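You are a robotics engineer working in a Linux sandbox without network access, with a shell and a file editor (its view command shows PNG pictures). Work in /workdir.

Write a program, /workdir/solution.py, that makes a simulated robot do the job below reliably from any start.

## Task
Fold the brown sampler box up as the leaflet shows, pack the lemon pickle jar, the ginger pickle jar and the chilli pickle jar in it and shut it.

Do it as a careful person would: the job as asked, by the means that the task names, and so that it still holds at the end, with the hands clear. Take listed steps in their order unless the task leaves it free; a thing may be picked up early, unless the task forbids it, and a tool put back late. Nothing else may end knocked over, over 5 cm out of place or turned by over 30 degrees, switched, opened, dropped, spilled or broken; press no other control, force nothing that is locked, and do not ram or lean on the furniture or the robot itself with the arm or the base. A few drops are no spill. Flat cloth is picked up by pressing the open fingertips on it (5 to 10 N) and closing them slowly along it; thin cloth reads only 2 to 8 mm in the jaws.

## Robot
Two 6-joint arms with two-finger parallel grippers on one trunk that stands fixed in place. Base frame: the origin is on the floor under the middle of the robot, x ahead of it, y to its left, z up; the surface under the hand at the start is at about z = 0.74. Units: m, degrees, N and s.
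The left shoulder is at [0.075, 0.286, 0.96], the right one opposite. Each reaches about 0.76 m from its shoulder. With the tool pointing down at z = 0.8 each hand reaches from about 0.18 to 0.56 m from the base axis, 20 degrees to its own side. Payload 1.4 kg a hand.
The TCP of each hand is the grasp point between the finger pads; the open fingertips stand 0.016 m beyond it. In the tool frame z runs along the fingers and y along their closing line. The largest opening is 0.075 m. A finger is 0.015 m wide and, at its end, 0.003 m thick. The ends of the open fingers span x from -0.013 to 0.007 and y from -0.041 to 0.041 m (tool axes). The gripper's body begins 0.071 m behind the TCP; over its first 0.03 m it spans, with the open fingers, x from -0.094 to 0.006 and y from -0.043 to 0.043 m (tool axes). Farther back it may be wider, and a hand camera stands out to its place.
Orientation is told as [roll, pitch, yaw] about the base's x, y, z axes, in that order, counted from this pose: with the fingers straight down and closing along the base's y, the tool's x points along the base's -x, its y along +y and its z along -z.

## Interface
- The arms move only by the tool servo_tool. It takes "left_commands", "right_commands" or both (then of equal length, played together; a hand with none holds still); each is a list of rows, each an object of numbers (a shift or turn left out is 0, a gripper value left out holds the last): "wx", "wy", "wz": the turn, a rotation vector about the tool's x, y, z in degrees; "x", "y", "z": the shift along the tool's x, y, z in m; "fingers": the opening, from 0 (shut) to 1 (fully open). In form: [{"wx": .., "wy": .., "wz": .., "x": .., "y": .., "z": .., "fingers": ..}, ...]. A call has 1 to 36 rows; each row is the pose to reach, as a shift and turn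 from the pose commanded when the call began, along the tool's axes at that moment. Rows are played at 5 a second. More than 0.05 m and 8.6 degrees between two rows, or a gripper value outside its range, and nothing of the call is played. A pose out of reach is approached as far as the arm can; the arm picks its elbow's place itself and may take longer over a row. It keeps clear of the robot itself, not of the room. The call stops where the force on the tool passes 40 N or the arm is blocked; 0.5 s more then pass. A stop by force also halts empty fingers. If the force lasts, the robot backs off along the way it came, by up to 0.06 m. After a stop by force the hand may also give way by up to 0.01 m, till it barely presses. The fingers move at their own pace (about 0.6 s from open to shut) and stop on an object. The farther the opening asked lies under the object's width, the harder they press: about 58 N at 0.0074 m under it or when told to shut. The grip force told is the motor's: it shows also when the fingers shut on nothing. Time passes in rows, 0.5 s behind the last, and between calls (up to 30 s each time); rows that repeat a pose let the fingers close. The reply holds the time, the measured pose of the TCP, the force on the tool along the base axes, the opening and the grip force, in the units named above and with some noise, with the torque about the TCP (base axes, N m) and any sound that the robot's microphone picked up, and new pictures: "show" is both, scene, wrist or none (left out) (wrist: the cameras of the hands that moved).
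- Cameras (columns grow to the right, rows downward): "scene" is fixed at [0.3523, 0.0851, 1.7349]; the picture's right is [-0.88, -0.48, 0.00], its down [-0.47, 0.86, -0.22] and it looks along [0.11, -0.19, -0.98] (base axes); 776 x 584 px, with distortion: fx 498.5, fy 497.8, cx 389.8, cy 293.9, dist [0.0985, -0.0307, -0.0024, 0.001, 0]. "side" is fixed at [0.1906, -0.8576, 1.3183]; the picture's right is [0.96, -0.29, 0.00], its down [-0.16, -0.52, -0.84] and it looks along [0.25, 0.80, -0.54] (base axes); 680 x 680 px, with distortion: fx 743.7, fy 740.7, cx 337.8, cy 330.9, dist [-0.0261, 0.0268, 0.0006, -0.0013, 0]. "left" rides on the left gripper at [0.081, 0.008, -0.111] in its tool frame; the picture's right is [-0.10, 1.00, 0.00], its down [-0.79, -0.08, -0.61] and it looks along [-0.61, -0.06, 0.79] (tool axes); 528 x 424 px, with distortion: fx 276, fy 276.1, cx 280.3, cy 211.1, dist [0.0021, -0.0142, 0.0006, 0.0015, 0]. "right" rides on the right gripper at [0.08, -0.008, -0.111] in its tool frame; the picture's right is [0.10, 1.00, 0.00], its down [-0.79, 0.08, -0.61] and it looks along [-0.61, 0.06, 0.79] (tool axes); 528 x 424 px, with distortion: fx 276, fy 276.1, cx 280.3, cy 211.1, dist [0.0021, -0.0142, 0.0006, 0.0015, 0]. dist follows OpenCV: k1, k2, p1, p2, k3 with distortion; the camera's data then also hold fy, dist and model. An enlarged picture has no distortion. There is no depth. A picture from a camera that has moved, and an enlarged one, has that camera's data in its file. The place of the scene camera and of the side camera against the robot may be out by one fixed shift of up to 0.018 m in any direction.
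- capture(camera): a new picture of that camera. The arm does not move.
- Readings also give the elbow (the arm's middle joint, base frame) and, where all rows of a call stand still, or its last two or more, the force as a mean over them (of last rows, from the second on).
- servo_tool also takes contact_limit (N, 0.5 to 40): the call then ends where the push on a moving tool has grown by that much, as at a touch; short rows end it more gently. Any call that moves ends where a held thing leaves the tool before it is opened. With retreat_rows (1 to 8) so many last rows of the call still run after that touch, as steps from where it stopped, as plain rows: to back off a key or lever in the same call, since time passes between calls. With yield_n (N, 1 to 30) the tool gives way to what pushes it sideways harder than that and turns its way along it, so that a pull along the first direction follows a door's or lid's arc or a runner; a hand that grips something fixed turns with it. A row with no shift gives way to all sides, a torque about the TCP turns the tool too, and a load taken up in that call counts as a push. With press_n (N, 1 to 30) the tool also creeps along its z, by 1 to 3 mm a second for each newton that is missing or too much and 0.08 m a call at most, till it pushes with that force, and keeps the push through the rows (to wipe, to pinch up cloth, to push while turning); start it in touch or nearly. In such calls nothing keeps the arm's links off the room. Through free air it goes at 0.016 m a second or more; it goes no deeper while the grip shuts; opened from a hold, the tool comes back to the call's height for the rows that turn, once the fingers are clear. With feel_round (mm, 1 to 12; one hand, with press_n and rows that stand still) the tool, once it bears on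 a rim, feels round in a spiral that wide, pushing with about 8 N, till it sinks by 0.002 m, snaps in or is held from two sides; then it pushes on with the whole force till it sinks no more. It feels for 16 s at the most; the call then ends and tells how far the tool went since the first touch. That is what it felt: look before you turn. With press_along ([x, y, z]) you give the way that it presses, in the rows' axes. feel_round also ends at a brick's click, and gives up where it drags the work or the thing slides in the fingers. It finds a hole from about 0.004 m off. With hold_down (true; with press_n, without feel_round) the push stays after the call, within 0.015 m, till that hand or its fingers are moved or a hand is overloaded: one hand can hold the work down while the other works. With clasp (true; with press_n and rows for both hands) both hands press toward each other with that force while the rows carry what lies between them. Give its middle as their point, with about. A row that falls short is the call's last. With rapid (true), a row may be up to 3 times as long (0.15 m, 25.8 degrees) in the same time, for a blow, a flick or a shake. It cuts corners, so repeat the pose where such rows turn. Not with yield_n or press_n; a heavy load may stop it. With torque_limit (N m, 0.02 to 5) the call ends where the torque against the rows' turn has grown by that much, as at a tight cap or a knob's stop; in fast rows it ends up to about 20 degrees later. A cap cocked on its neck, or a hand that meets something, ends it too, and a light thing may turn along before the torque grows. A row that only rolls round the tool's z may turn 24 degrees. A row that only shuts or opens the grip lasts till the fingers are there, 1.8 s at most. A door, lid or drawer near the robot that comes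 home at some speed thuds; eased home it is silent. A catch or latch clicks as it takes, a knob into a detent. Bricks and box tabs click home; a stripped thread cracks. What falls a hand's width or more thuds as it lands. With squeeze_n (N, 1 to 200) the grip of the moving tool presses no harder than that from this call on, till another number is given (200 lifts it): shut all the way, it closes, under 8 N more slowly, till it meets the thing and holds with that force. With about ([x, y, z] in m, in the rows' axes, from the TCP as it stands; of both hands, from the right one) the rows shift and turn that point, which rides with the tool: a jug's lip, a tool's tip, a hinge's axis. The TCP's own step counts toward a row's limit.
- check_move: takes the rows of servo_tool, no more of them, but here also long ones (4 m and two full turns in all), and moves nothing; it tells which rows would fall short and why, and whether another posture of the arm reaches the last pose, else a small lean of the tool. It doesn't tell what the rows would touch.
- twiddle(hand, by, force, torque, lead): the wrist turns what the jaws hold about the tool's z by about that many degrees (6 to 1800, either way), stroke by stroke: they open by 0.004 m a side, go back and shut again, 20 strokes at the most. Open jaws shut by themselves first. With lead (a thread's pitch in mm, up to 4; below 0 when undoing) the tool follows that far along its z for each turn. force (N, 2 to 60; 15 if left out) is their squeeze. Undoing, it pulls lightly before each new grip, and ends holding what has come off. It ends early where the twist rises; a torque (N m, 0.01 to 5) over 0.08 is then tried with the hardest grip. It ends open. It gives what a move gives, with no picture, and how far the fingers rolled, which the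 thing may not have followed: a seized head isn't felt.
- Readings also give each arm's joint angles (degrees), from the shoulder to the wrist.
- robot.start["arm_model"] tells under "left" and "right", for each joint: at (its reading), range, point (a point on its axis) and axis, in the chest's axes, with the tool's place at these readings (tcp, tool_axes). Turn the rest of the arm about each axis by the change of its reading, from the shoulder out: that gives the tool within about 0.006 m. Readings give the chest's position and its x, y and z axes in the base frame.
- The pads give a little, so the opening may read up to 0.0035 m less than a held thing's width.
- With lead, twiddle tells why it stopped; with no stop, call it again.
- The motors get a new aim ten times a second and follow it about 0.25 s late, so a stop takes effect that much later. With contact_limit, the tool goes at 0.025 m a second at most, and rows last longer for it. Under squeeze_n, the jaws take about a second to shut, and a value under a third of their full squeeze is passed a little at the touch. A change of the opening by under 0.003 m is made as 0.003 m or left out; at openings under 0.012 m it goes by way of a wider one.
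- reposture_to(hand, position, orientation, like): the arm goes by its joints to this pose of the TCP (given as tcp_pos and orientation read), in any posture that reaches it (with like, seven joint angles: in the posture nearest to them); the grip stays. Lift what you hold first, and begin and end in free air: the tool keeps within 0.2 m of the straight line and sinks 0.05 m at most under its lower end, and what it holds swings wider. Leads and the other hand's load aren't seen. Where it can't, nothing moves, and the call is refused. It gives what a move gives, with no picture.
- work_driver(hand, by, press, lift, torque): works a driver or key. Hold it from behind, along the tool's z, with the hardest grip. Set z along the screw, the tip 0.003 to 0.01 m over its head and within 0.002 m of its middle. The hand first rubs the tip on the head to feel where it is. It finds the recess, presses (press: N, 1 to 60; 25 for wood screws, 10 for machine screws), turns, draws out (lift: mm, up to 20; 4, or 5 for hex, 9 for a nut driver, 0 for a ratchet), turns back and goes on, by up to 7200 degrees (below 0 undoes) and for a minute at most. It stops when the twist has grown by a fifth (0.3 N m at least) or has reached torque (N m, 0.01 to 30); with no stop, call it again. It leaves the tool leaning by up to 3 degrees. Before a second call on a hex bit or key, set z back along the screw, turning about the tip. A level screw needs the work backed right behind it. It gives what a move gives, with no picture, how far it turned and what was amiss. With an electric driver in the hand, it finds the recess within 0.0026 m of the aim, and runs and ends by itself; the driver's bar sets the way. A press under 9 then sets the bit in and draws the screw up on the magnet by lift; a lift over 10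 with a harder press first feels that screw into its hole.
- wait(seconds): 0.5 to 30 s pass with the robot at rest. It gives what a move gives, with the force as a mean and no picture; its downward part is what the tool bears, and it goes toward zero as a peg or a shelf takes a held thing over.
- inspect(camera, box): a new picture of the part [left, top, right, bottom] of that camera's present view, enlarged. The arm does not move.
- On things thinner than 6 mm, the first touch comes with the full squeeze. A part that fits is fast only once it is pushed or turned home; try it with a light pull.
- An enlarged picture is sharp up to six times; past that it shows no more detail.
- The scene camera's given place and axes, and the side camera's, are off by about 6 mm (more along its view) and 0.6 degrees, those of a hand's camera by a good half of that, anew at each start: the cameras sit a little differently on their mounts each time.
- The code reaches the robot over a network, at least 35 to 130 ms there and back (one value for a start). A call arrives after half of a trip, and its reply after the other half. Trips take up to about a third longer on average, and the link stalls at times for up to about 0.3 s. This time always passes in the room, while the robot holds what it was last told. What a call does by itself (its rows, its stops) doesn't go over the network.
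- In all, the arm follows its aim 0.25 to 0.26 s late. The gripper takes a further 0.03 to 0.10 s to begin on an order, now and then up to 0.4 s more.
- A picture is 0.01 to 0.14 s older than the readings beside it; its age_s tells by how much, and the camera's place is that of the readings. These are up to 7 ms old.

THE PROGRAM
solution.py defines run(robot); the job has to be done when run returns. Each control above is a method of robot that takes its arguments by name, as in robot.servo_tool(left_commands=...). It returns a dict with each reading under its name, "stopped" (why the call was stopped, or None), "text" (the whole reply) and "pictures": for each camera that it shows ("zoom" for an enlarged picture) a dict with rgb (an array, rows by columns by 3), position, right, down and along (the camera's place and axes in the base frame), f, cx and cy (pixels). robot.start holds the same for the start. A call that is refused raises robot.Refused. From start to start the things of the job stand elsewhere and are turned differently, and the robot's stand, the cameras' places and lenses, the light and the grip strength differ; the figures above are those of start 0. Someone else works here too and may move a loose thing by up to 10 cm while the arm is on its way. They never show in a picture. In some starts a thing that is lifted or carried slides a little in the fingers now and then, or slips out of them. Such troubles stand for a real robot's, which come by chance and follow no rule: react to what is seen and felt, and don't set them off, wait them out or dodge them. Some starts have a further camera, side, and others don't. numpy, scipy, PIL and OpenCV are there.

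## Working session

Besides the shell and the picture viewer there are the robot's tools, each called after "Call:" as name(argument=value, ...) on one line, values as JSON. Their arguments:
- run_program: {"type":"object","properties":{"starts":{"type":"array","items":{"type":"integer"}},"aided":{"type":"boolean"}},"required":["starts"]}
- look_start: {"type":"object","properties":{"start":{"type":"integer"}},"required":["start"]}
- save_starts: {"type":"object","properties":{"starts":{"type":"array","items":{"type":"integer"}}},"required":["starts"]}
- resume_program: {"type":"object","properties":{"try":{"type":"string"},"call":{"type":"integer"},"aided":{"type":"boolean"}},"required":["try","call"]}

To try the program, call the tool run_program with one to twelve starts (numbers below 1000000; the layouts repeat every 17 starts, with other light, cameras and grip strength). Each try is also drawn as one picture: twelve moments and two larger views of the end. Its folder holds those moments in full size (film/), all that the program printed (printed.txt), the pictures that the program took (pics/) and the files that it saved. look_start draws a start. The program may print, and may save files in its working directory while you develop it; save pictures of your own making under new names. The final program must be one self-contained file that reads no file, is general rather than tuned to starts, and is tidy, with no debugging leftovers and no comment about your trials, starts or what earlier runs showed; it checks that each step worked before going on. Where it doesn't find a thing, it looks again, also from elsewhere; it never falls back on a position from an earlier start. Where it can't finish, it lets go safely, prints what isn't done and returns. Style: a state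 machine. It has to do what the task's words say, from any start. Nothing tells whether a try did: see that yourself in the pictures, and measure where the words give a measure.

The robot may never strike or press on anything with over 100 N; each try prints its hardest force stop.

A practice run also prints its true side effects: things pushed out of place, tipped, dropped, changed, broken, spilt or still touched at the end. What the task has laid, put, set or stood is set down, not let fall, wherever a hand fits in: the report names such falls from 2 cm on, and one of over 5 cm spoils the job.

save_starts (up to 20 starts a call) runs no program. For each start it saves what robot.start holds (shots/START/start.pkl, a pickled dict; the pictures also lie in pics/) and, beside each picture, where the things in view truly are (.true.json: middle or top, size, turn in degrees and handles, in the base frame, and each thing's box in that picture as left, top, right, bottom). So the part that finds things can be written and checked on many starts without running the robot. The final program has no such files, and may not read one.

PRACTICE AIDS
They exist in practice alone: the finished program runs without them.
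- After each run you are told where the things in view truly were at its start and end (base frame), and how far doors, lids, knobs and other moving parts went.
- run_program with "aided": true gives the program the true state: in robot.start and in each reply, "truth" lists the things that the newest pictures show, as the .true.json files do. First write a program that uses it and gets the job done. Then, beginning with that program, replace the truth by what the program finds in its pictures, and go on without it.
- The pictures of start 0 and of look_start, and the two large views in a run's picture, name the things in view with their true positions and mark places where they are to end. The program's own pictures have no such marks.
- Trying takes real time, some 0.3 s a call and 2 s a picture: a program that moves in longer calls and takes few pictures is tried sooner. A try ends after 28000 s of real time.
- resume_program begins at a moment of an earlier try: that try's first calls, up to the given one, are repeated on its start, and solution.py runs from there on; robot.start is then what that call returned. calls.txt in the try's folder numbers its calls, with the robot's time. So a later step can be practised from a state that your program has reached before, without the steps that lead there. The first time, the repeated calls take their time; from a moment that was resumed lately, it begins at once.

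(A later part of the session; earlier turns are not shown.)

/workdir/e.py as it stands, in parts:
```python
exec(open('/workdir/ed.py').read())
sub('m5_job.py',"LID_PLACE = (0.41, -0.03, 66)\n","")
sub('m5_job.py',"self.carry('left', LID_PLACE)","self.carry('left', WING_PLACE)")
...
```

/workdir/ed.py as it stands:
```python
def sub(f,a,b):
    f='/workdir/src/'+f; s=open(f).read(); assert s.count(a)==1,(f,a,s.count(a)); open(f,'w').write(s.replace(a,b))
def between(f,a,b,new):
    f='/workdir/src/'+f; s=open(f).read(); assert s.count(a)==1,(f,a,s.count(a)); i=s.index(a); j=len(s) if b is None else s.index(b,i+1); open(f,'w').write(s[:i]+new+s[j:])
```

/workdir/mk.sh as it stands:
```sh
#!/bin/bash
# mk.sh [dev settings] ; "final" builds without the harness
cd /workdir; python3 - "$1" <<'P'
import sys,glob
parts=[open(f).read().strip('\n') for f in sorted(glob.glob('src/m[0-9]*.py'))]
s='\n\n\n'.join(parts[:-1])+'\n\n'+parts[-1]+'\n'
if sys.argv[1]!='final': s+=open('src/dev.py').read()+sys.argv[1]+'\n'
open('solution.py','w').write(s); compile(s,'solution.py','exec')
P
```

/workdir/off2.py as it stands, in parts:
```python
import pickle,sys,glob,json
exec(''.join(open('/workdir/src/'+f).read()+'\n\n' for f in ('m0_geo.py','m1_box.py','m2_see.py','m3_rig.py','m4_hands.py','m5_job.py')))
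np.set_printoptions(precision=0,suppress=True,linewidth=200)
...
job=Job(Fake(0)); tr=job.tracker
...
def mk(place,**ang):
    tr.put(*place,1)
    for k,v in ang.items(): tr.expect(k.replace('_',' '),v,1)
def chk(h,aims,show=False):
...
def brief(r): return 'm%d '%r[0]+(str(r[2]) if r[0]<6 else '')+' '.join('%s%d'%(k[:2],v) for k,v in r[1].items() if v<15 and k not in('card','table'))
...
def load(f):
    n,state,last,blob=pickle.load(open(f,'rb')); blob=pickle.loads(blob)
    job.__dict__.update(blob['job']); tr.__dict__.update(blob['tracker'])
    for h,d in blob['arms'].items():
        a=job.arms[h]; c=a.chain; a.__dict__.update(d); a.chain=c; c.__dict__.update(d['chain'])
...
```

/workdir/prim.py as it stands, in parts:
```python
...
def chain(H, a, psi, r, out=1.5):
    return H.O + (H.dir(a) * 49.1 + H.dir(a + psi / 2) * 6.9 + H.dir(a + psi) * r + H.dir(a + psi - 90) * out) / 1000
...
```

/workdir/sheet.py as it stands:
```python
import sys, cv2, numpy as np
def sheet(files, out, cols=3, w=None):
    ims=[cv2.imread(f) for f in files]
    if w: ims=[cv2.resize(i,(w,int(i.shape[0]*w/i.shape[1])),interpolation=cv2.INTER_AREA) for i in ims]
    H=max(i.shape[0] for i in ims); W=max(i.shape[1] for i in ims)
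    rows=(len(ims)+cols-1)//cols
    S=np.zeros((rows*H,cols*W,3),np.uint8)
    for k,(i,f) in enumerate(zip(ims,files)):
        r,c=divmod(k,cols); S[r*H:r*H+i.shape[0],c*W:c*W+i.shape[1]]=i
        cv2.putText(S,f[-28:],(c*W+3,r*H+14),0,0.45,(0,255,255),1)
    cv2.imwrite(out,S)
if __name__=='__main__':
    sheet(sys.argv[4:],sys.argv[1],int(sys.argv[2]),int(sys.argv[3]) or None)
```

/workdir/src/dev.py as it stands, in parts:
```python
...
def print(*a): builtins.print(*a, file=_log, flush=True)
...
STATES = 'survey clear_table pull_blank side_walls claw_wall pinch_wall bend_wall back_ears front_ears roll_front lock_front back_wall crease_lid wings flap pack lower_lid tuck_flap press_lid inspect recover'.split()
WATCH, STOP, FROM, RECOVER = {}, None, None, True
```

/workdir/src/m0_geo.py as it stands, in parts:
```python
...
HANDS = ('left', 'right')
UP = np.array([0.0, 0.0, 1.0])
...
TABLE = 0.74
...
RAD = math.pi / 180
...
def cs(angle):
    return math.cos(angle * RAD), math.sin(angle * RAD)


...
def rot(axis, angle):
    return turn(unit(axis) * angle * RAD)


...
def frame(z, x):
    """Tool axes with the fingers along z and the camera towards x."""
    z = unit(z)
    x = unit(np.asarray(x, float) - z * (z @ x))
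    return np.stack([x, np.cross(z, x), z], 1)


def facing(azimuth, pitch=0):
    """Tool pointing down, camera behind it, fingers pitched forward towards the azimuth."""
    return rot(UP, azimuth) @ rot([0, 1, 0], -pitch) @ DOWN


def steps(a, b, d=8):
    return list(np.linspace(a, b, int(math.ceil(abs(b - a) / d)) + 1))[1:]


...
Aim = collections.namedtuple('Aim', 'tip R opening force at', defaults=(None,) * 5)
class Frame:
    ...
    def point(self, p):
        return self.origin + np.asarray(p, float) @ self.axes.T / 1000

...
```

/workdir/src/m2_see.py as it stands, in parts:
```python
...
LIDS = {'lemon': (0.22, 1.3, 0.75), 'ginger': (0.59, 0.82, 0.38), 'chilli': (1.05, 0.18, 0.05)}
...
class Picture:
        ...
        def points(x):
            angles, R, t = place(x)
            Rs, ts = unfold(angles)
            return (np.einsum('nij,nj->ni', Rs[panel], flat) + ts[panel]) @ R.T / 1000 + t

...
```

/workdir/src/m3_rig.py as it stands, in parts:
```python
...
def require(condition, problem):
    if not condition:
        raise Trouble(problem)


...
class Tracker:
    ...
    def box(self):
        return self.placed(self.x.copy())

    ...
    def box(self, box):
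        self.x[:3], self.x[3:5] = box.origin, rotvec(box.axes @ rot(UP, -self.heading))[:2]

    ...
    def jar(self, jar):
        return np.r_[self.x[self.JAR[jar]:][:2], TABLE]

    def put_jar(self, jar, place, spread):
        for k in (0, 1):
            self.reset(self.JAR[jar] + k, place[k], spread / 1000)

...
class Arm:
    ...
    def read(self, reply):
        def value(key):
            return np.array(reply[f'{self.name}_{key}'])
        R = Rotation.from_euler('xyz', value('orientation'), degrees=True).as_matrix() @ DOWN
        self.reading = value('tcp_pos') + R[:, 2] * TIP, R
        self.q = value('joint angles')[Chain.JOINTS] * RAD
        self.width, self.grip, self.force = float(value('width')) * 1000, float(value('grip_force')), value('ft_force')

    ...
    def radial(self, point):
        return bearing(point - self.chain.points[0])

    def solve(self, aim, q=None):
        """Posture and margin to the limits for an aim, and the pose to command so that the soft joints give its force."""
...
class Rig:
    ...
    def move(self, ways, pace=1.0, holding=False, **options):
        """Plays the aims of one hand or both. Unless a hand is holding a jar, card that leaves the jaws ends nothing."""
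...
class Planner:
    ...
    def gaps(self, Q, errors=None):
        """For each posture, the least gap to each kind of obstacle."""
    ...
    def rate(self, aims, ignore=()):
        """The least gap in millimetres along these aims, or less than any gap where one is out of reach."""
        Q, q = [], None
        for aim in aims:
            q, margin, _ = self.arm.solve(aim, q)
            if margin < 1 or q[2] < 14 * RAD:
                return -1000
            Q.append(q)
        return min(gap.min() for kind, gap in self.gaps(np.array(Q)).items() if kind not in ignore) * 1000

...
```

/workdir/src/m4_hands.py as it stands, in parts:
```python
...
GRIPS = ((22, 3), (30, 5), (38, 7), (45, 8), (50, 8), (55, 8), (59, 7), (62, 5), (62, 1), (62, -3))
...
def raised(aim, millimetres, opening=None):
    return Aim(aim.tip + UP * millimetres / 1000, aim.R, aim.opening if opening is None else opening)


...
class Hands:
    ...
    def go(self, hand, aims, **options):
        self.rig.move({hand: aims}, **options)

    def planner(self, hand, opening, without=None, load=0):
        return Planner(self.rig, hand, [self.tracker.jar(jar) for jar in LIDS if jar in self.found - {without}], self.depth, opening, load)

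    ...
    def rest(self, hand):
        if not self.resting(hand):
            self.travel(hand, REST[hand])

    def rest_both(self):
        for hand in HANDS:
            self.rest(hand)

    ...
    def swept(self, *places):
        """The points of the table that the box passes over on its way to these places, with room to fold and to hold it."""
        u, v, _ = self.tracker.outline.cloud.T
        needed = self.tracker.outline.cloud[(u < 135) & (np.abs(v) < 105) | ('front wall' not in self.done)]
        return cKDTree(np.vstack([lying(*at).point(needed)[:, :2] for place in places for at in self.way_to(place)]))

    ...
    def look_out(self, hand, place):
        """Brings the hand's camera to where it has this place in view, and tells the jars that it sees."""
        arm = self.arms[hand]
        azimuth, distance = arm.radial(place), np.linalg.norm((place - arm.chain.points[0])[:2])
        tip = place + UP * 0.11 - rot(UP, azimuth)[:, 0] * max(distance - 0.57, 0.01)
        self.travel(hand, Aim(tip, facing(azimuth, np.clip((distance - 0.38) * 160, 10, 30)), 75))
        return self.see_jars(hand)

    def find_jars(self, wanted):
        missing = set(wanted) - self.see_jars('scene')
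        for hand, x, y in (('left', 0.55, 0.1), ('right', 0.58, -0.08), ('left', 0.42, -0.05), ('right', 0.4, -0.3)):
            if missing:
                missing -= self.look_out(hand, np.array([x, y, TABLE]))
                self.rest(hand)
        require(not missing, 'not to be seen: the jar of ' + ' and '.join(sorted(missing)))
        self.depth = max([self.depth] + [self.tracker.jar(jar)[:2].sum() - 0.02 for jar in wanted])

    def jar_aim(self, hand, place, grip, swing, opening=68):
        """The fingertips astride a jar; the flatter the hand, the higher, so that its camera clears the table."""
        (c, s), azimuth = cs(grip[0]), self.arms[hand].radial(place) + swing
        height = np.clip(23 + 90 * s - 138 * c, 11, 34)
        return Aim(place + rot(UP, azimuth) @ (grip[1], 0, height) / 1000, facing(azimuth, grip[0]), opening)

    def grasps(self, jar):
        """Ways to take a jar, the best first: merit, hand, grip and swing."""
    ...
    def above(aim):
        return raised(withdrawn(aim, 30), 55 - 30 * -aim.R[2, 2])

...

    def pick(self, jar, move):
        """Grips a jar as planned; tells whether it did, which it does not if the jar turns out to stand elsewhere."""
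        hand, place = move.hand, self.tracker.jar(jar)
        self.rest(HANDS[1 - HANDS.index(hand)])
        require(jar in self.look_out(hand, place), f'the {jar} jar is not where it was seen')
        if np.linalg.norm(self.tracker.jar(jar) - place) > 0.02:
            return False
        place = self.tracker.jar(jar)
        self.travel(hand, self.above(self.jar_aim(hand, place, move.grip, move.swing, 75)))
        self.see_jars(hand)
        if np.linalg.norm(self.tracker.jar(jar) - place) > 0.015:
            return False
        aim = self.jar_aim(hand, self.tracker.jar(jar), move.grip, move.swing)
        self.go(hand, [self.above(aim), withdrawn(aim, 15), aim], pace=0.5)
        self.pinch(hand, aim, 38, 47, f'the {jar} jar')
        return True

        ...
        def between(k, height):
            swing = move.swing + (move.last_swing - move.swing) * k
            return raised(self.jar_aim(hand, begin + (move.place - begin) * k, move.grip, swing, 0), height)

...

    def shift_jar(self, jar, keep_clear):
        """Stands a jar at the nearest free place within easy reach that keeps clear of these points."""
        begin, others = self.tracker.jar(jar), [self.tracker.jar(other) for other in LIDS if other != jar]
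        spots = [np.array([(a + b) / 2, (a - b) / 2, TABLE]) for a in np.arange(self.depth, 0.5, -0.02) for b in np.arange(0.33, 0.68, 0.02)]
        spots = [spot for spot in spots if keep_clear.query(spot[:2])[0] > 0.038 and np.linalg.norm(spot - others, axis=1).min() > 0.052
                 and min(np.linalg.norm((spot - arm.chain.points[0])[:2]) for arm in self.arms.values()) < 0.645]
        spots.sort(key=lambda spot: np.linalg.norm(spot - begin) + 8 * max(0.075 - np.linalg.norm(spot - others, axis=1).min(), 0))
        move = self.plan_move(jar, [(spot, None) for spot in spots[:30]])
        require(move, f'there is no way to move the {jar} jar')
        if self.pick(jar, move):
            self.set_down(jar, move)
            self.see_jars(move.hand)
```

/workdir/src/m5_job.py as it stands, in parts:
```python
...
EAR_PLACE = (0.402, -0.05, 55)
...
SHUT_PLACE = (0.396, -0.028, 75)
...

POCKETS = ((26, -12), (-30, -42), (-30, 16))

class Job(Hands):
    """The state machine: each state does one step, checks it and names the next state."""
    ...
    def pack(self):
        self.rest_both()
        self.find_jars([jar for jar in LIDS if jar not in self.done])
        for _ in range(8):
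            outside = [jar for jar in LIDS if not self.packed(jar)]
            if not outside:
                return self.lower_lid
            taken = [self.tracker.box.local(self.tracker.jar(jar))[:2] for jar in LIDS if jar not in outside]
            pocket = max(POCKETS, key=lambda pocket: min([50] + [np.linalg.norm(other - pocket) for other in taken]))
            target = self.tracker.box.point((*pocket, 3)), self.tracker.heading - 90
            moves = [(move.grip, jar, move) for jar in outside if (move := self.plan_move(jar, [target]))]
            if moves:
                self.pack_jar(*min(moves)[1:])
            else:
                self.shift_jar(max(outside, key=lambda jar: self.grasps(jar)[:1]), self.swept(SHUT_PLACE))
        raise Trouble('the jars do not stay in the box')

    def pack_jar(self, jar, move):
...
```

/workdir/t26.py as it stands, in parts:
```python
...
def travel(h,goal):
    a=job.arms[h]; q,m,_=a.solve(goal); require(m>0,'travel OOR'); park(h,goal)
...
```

```bash
cd /workdir; python3 sheet.py v/a.png 2 776 shots/3/pics/*scene.png shots/10/pics/*scene.png shots/13/pics/*scene.png shots/5/pics/*scene.png; python3 -c "
import pickle
lay=pickle.load(open('lay.pkl','rb'))
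for k,L in lay.items(): print(k,L['box'],{j[0]:(p,round(p[0]+p[1],3)) for j,p in L['jars'].items()})"
```

```text
0 (0.341, -0.12, 58.0) {'l': ([0.472, 0.058], 0.53), 'g': ([0.641, -0.131], 0.51), 'c': ([0.616, 0.123], 0.739)}
1 (0.375, -0.111, 41.0) {'l': ([0.384, 0.126], 0.51), 'g': ([0.573, 0.031], 0.604), 'c': ([0.47, 0.093], 0.563)}
2 (0.342, -0.08, 68.0) {'l': ([0.546, 0.018], 0.564), 'g': ([0.542, 0.15], 0.692), 'c': ([0.601, -0.056], 0.545)}
3 (0.433, -0.123, 70.0) {'l': ([0.723, 0.001], 0.724), 'g': ([0.615, 0.078], 0.693), 'c': ([0.593, 0.179], 0.772)}
4 (0.335, -0.209, 55.0) {'l': ([0.623, 0.102], 0.725), 'g': ([0.464, 0.045], 0.509), 'c': ([0.549, -0.012], 0.537)}
5 (0.308, -0.092, 46.0) {'l': ([0.474, 0.193], 0.667), 'g': ([0.609, 0.067], 0.676), 'c': ([0.706, 0.008], 0.714)}
6 (0.31, -0.193, 51.0) {'l': ([0.668, -0.008], 0.66), 'g': ([0.493, 0.093], 0.586), 'c': ([0.538, -0.091], 0.447)}
7 (0.395, -0.064, 16.0) {'l': ([0.618, -0.006], 0.612), 'g': ([0.465, 0.159], 0.624), 'c': ([0.559, 0.112], 0.671)}
8 (0.323, -0.123, 52.0) {'l': ([0.524, 0.084], 0.608), 'g': ([0.63, 0.023], 0.653), 'c': ([0.655, -0.084], 0.571)}
9 (0.344, -0.137, 71.0) {'l': ([0.504, 0.153], 0.657), 'g': ([0.608, -0.008], 0.6), 'c': ([0.573, 0.207], 0.78)}
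10 (0.443, 0.019, 50.0) {'l': ([0.639, 0.212], 0.851), 'g': ([0.679, 0.127], 0.806), 'c': ([0.747, -0.003], 0.744)}
11 (0.409, -0.085, 50.0) {'l': ([0.552, 0.082], 0.634), 'g': ([0.499, 0.156], 0.655), 'c': ([0.634, 0.183], 0.817)}
12 (0.327, -0.128, 35.0) {'l': ([0.685, 0.043], 0.728), 'g': ([0.528, 0.029], 0.557), 'c': ([0.493, 0.122], 0.615)}
13 (0.503, -0.16, 65.0) {'l': ([0.582, 0.055], 0.637), 'g': ([0.44, 0.176], 0.616), 'c': ([0.687, -0.004], 0.683)}
14 (0.38, -0.14, 30.0) {'l': ([0.677, 0.054], 0.731), 'g': ([0.641, -0.028], 0.613), 'c': ([0.518, 0.064], 0.582)}
15 (0.335, -0.186, 51.0) {'l': ([0.423, 0.05], 0.473), 'g': ([0.6, -0.047], 0.553), 'c': ([0.476, 0.117], 0.593)}
16 (0.338, -0.038, 52.0) {'l': ([0.453, 0.157], 0.61), 'g': ([0.55, 0.144], 0.694), 'c': ([0.661, 0.144], 0.805)}
```

View /workdir/v/a.png

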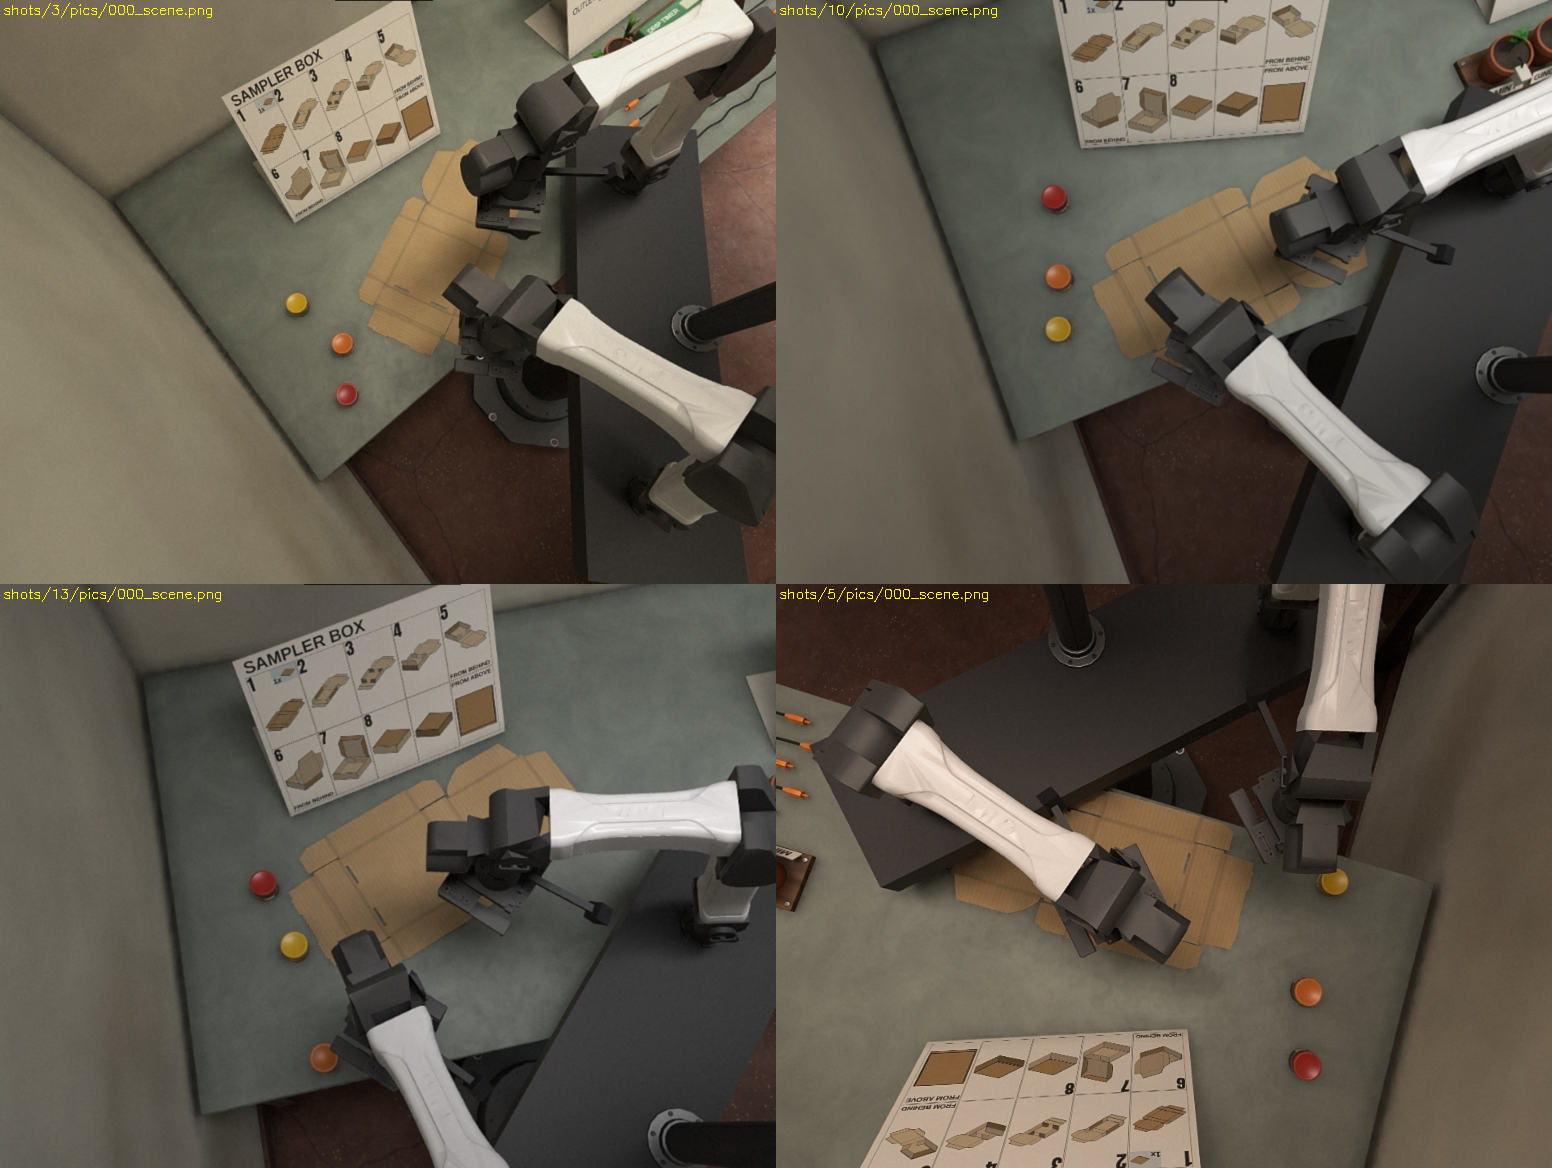

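```bash
cd /workdir; cat > t27.py <<'E'
exec(open('off2.py').read())
mk(SHUT_PLACE); job.depth=.85
place=np.array([.747,-.003,TABLE])
for hand in HANDS:
    arm=job.arms[hand]; side=1 if hand=='right' else -1; P=job.planner(hand,0)
    print(hand,arm.chain.points[0].round(3).tolist(),np.linalg.norm((place-arm.chain.points[0])[:2]))
    for pitch in (62,66,69,72,75,78):
      for h in (14,20,26):
        best=None
        for d in np.arange(.72,.80,.002):
            az=arm.radial(place); tip=arm.chain.points[0]+rot(UP,az)[:,0]*d; tip[2]=TABLE+h/1000
            aim=Aim(tip,frame(facing(az,pitch)[:,2],rot(UP,az)[:,1]*side),0)
            q,m,_=arm.solve(aim)
            if m>1 and q[2]>10*RAD: best=d,q
        if best: print(' ',pitch,h,'%.3f'%best[0],np.degrees(best[1]),round(P.gaps(best[1][None])['table'][0]*1000))
    break
for pitch in (59,62,64,66):
    c,s=cs(pitch); h=23+90*s-138*c
    for d in np.arange(.80,.70,-.001):
        tip=arm.chain.points[0]+rot(UP,az)[:,0]*d; tip[2]=TABLE+min(h,36)/1000
        q,m,_=arm.solve(Aim(tip,facing(az,pitch)))
        if m>1 and q[2]>10*RAD: print(pitch,round(h),'%.3f'%d,np.degrees(q),round(job.planner(hand,68).gaps(q[None])['table'][0]*1000)); break
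print(np.degrees(arm.chain.limits))
E
python3 t27.py
```

```text
left [0.06, 0.3, 0.919] 0.7506174125345081
  62 14 0.754 [ 20. 100.  14.   5.  86.  88.] 10
  62 20 0.754 [20. 96. 20.  2. 86. 88.] 16
  62 26 0.756 [20. 98. 14.  6. 86. 88.] 22
  66 14 0.758 [20. 98. 20. -4. 86. 88.] 7
  66 20 0.760 [ 20. 101.  14.  -0.  86.  88.] 13
  66 26 0.760 [20. 97. 21. -3. 86. 88.] 19
  69 14 0.762 [ 20. 103.  14.  -6.  86.  88.] 2
  69 20 0.762 [ 20. 100.  19.  -7.  86.  88.] 8
  69 26 0.764 [ 20. 101.  14.  -4.  86.  88.] 14
  72 14 0.762 [ 20. 102.  19. -13.  86.  89.] -4
  72 20 0.764 [ 20. 102.  16. -11.  86.  89.] 2
  72 26 0.766 [ 20. 103.  14.  -9.  86.  89.] 8
  75 14 0.762 [ 20. 102.  21. -18.  86.  89.] -9
  75 20 0.764 [ 20. 102.  19. -17.  86.  89.] -3
  75 26 0.766 [ 20. 103.  17. -15.  86.  89.] 3
  78 14 0.762 [ 20. 105.  17. -21.  86.  89.] -15
  78 20 0.764 [ 20. 105.  16. -19.  86.  89.] -9
  78 26 0.766 [ 20. 106.  14. -18.  86.  89.] -3
59 29 0.734 [24. 92. 14. 15. 90. -0.] 3
62 38 0.742 [24. 93. 14. 11. 90. -0.] 1
64 43 0.747 [24. 94. 14.  9. 90. -0.] -5
66 49 0.752 [24. 94. 14.  6. 90. -0.] -10
[[-148.  173.]
 [ -88.  118.]
 [   2.  175.]
 [ -88.   88.]
 [   2.  178.]
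 [-118.  118.]]
```

```bash
cd /workdir; cat > /tmp/p.py <<'E'
exec(open('/workdir/ed.py').read())
sub('m4_hands.py',"self.tracker.jar(jar)[:2].sum() - 0.02 for jar in wanted","self.tracker.jar(jar)[:2].sum() + 0.035 for jar in wanted")
sub('m4_hands.py','''    def shift_jar(self, jar, keep_clear):
        """Stands a jar at the nearest free place within easy reach that keeps clear of these points."""
''','''    def nudging(self, hand, jar, beyond, pushed):
        """The shut fingers on their side, at arm's length, with their straight edge against a jar that they have pushed this far."""
        shoulder, place, side = self.arms[hand].chain.points[0], self.tracker.jar(jar), 1 if hand == 'right' else -1
        distance = np.linalg.norm((place - shoulder)[:2])
        heading = self.arms[hand].radial(place) + side * (pushed - 28) / 1000 / distance / RAD
        tip = np.r_[shoulder[:2], TABLE + 0.021] + rot(UP, heading)[:, 0] * (distance + beyond / 1000)
        return Aim(tip, frame(facing(heading, 68)[:, 2], rot(UP, heading)[:, 1] * side), 0)

    def nudge_jar(self, jar):
        """Pushes a jar that is too far off for a grip sideways, towards the other arm."""
        ways = []
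        for hand, beyond, far in itertools.product(HANDS, (14, 11, 8, 5, 2, -1), (75, 50)):
            aims = [self.nudging(hand, jar, beyond, pushed) for pushed in (-16, 25, far, far + 28, far + 45)]
            room = self.planner(hand, 0, jar, 0.012).rate(aims, ignore=('table', 'arm'))
            if room > 0:
                ways.append((min(room, 15) / 2 + beyond + far / 10, hand, beyond, far))
        require(ways, f'the {jar} jar is out of reach')
        _, hand, beyond, far = max(ways)
        if self.look_at_jar(hand, jar):
            aims = [self.nudging(hand, jar, beyond, pushed) for pushed in [-16] + steps(-16, far, 6) + [far - 14]]
            self.travel(hand, raised(aims[0], 45))
            self.go(hand, [raised(aims[0], 15)] + aims + [raised(aims[-1], 45)], pace=0.5)
            self.tracker.put_jar(jar, aims[-2].tip + aims[-2].R[:, 0] * 0.028, 15)
            self.rest(hand)

    def shift_jar(self, jar, keep_clear):
        """Stands a jar at the nearest free place within easy reach that keeps clear of these points."""
        if not self.grasps(jar):
            return self.nudge_jar(jar)
''')
between('m4_hands.py','''    def pick(self, jar, move):''','''        place = self.tracker.jar(jar)
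        self.travel(hand, self.above(''','''    def look_at_jar(self, hand, jar):
        """Looks at a jar with the hand that is to move it; tells whether it stands where it was seen before."""
        place = self.tracker.jar(jar)
        self.rest(HANDS[1 - HANDS.index(hand)])
        require(jar in self.look_out(hand, place), f'the {jar} jar is not where it was seen')
        return np.linalg.norm(self.tracker.jar(jar) - place) < 0.02

    def pick(self, jar, move):
        """Grips a jar as planned; tells whether it did, which it does not if the jar turns out to stand elsewhere."""
        hand = move.hand
        if not self.look_at_jar(hand, jar):
            return False
''')
sub('m3_rig.py',"if margin < 1 or q[2] < 14 * RAD:","if margin < 1 or q[2] < 12 * RAD:")
sub('m5_job.py',"""                self.shift_jar(max(outside, key=lambda jar: self.grasps(jar)[:1]), self.swept(SHUT_PLACE))
""","""                self.shift_jar(max(outside, key=lambda jar: self.grasps(jar)[:1]), self.swept(SHUT_PLACE))
                self.find_jars(outside)
""")
E
python3 /tmp/p.py; time python3 t26.py 10 3 2>&1 | tail -30
```

```text
L 10
   second []
   pack
    lemon [0.639, 0.212] d=0.585 left (30, 5) 0 -> [0.414, -0.006] 26
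      left holding leans [0. 0. 0. 0. 0. 0. 0. 0. 0. 0.]
    ginger [0.679, 0.127] d=0.642 left (62, 5) 0 -> [0.429, -0.068] 30
      left holding leans [0. 0. 0. 0. 0. 0. 0. 0. 0. 0.]
   TROUBLE the chilli jar is out of reach
L 3
   second []
   pack
    chilli [0.593, 0.179] d=0.546 left (30, 5) 0 -> [0.414, -0.006] 26
      left holding leans [0. 0. 0. 0. 0. 0. 0. 0. 0. 0.]
    ginger [0.615, 0.078] d=0.598 left (30, 5) 0 -> [0.429, -0.068] 30
      left holding leans [0. 0. 0. 0. 0. 0. 0. 0. 0. 0.]
    lemon [0.723, 0.001] d=0.727 left (59, 7) 0 -> [0.373, -0.053] 33
      left holding leans [6. 0. 0. 0. 0. 0. 0. 0. 0. 0.]
real	0m25.960s
user	0m26.155s
sys	0m0.119s
```

```bash
cd /workdir; cat > t27.py <<'E'
exec(open('off2.py').read())
lay=pickle.load(open('lay.pkl','rb')); L=lay[10]; job.found=set(LIDS)
mk(SHUT_PLACE,front=90,top=80,inner=100,near_wall=89,far_wall=89,near_front_ear=90,far_front_ear=90,near_back_ear=90,far_back_ear=90,back=30,lid=35,flap=68,near_wing=92,far_wing=92); job.depth=.886
for j,p in L['jars'].items(): tr.put_jar(j,p,1)
tr.put_jar('lemon',tr.box.point((26,-12,0)),1)
print([(round(m),h,g,s) for m,h,g,s in job.grasps('ginger')])
P=job.planner('left',56,'ginger')
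for pk in POCKETS[1:]:
  for g in GRIPS:
    place=tr.box.point((*pk,3)); aim=job.jar_aim('left',place,g,tr.heading-90-job.arms['left'].radial(place)); print(pk,g,round(P.rate([aim],ignore=('table','wall','arm'))),round(P.rate([raised(aim,66)],ignore=('table','wall','arm'))),brief(chk('left',[aim._replace(opening=56)])))
tr.put_jar('ginger',tr.box.point((-30,-42,0)),1)
for hand in HANDS:
    for b in (14,8,2): print(hand,b,[brief(chk(hand,[job.nudging(hand,'chilli',b,p)])) for p in (-16,50,75,120)])
E
python3 t27.py
```

```text
[(11, 'left', (38, 7), 0), (8, 'left', (45, 8), 0), (8, 'left', (38, 7), 25), (8, 'left', (38, 7), -25), (6, 'left', (50, 8), 0), (6, 'left', (45, 8), 25), (6, 'left', (45, 8), -25), (4, 'left', (55, 8), 0), (4, 'left', (50, 8), 25), (4, 'left', (50, 8), -25), (2, 'left', (59, 7), 0), (2, 'left', (55, 8), 25), (2, 'left', (55, 8), -25), (0, 'left', (62, 5), 0), (-1, 'left', (59, 7), 25), (-1, 'left', (59, 7), -25), (-3, 'left', (62, 1), 0), (-3, 'left', (62, 5), 25), (-3, 'left', (62, 5), -25), (-5, 'left', (62, -3), 0), (-5, 'left', (62, 1), 25), (-5, 'left', (62, 1), -25), (-7, 'left', (62, -3), 25), (-7, 'left', (62, -3), -25)]
(-30, -42) (22, 3) 1 35 m53 ja1
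(-30, -42) (30, 5) 0 34 m66 ja0
(-30, -42) (38, 7) -1 33 m68 ja-1
(-30, -42) (45, 8) -3 33 m64 ja-3
(-30, -42) (50, 8) -6 33 m61 ja-6
(-30, -42) (55, 8) -4 31 m58 ja-4
(-30, -42) (59, 7) 0 31 m56 ja0
(-30, -42) (62, 5) 3 29 m54 ja3
(-30, -42) (62, 1) 2 32 m54 ja2
(-30, -42) (62, -3) 0 35 m53 ja0
(-30, 16) (22, 3) 1 38 m61 ja1
(-30, 16) (30, 5) 2 38 m70 ja2
(-30, 16) (38, 7) 2 38 m65 ja2
(-30, 16) (45, 8) 2 38 m61 ja4
(-30, 16) (50, 8) 0 38 m57 ja5
(-30, 16) (55, 8) 2 38 m54 ja5
(-30, 16) (59, 7) 6 37 m51 ja6
(-30, 16) (62, 5) 7 30 m49 ja10
(-30, 16) (62, 1) 7 26 m48 ja12
(-30, 16) (62, -3) 7 23 m47 ch14
left 14 ['m-99 [ 16. 101.  15.  -4.  86.  88.]', 'm-99 [ 21. 101.  15.  -4.  86.  88.]ja-7', 'm-99 [ 23. 101.  15.  -4.  86.  88.]ja-6', 'm-99 [ 27. 101.  15.  -4.  86.  88.]le-2']
left 8 ['m19 ', 'm19 ja-7', 'm19 ja-4', 'm19 le-3']
left 2 ['m27 ', 'm27 ja-6', 'm27 ja0', 'm27 le-4']
right 14 ['m6 le-47', 'm6 ja-7 le-19', 'm6 ja-7 le-9', 'm6 le9']
right 8 ['m23 le-52', 'm23 ja-7 le-24', 'm23 ja-4 le-15', 'm23 le11']
right 2 ['m28 le-58', 'm28 ja-6 le-30', 'm28 ja0 le-18', 'm28 le12']
```

```bash
cd /workdir; cat > /tmp/p.py <<'E'
exec(open('/workdir/ed.py').read())
sub('m4_hands.py','''            aims = [self.nudging(hand, jar, beyond, pushed) for pushed in (-16, 25, far, far + 28, far + 45)]
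            room = self.planner(hand, 0, jar, 0.012).rate(aims, ignore=('table', 'arm'))
''','''            room = self.planner(hand, 0, jar).rate([self.nudging(hand, jar, beyond, pushed) for pushed in (-16, 25, far)], ignore=('table', 'arm'))
''')
sub('m5_job.py',"POCKETS = ((26, -12), (-30, -42), (-30, 16))","POCKETS = ((-30, -42), (26, -12), (-30, 16))")
E
python3 /tmp/p.py; time python3 t26.py 10 5 13 2>&1 | tail -30
cat > x6.py <<'E'
def exp(self):
    self.find_jars(LIDS)
    jar = max(LIDS, key=lambda j: min(np.linalg.norm((self.tracker.jar(j) - a.chain.points[0])[:2]) for a in self.arms.values()))
    for k in range(3):
        g = self.grasps(jar); p = self.tracker.jar(jar).copy(); print(jar, p * 1000, g[:2])
        self.shift_jar(jar, self.swept(EAR_PLACE)); self.find_jars([jar])
        t = self.rig.robot.truth.get(jar + ' pickle jar'); print('now', self.tracker.jar(jar) * 1000, t and (np.array(t['centre']) * 1000, t['tilt']))
        if g and np.linalg.norm(self.tracker.jar(jar) - p) > .015: break
    self.rest_both()
Job.exp = exp; Job.clear_table = lambda self: self.exp; STATES.append('exp'); WATCH = {'exp': 'hand'}; RECOVER = False
E
./mk.sh "$(cat x6.py)"
```

```text
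L 10
   second []
   pack
    lemon [0.639, 0.212] d=0.585 left (30, 5) 0 -> [0.429, -0.068] 30
      left holding leans [0. 0. 0. 0. 0. 0. 0. 0. 0. 0.]
    ginger [0.679, 0.127] d=0.642 left (38, 7) 0 -> [0.414, -0.006] 26
      left holding leans [0. 0. 0. 0. 0. 0. 0. 0. 0. 0.]
   TROUBLE the chilli jar is out of reach
L 5
   second []
   pack
    lemon [0.474, 0.193] d=0.427 left (22, 3) 0 -> [0.429, -0.068] 30
      left holding leans [0. 0. 0. 0. 0. 0. 0. 0. 0. 0.]
    ginger [0.609, 0.067] d=0.596 left (30, 5) 0 -> [0.414, -0.006] 26
      left holding leans [0. 0. 0. 0. 0. 0. 0. 0. 0. 0.]
    chilli [0.706, 0.008] d=0.709 left (55, 8) 0 -> [0.373, -0.053] 33
      left holding leans [0. 0. 0. 0. 0. 0. 0. 0. 0. 0.]
L 13
    lemon [0.582, 0.055] d=0.576 left (22, 3) 0 -> [0.594, 0.104] 0
      left holding leans [0. 0. 0. 0. 0. 0. 0. 0. 0. 0.]
    ginger [0.44, 0.176] d=0.399 left (22, 3) 0 -> [0.504, 0.174] 0
      left holding leans [0. 0. 0. 0. 0. 0. 0. 0. 0. 0.]
   second []
   pack
    ginger [0.504, 0.174] d=0.461 left (22, 3) 0 -> [0.429, -0.068] 30
      left holding leans [0. 0. 0. 0. 0. 0. 0. 0. 0. 0.]
    lemon [0.594, 0.104] d=0.569 left (30, 5) 0 -> [0.414, -0.006] 26
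      left holding leans [0. 0. 0. 0. 0. 0. 0. 0. 0. 0.]
    chilli [0.687, -0.004] d=0.697 left (50, 8) 0 -> [0.373, -0.053] 33
      left holding leans [9. 0. 0. 0. 0. 0. 0. 0. 0. 0.]
real	0m40.300s
user	0m35.205s
sys	0m0.130s
```

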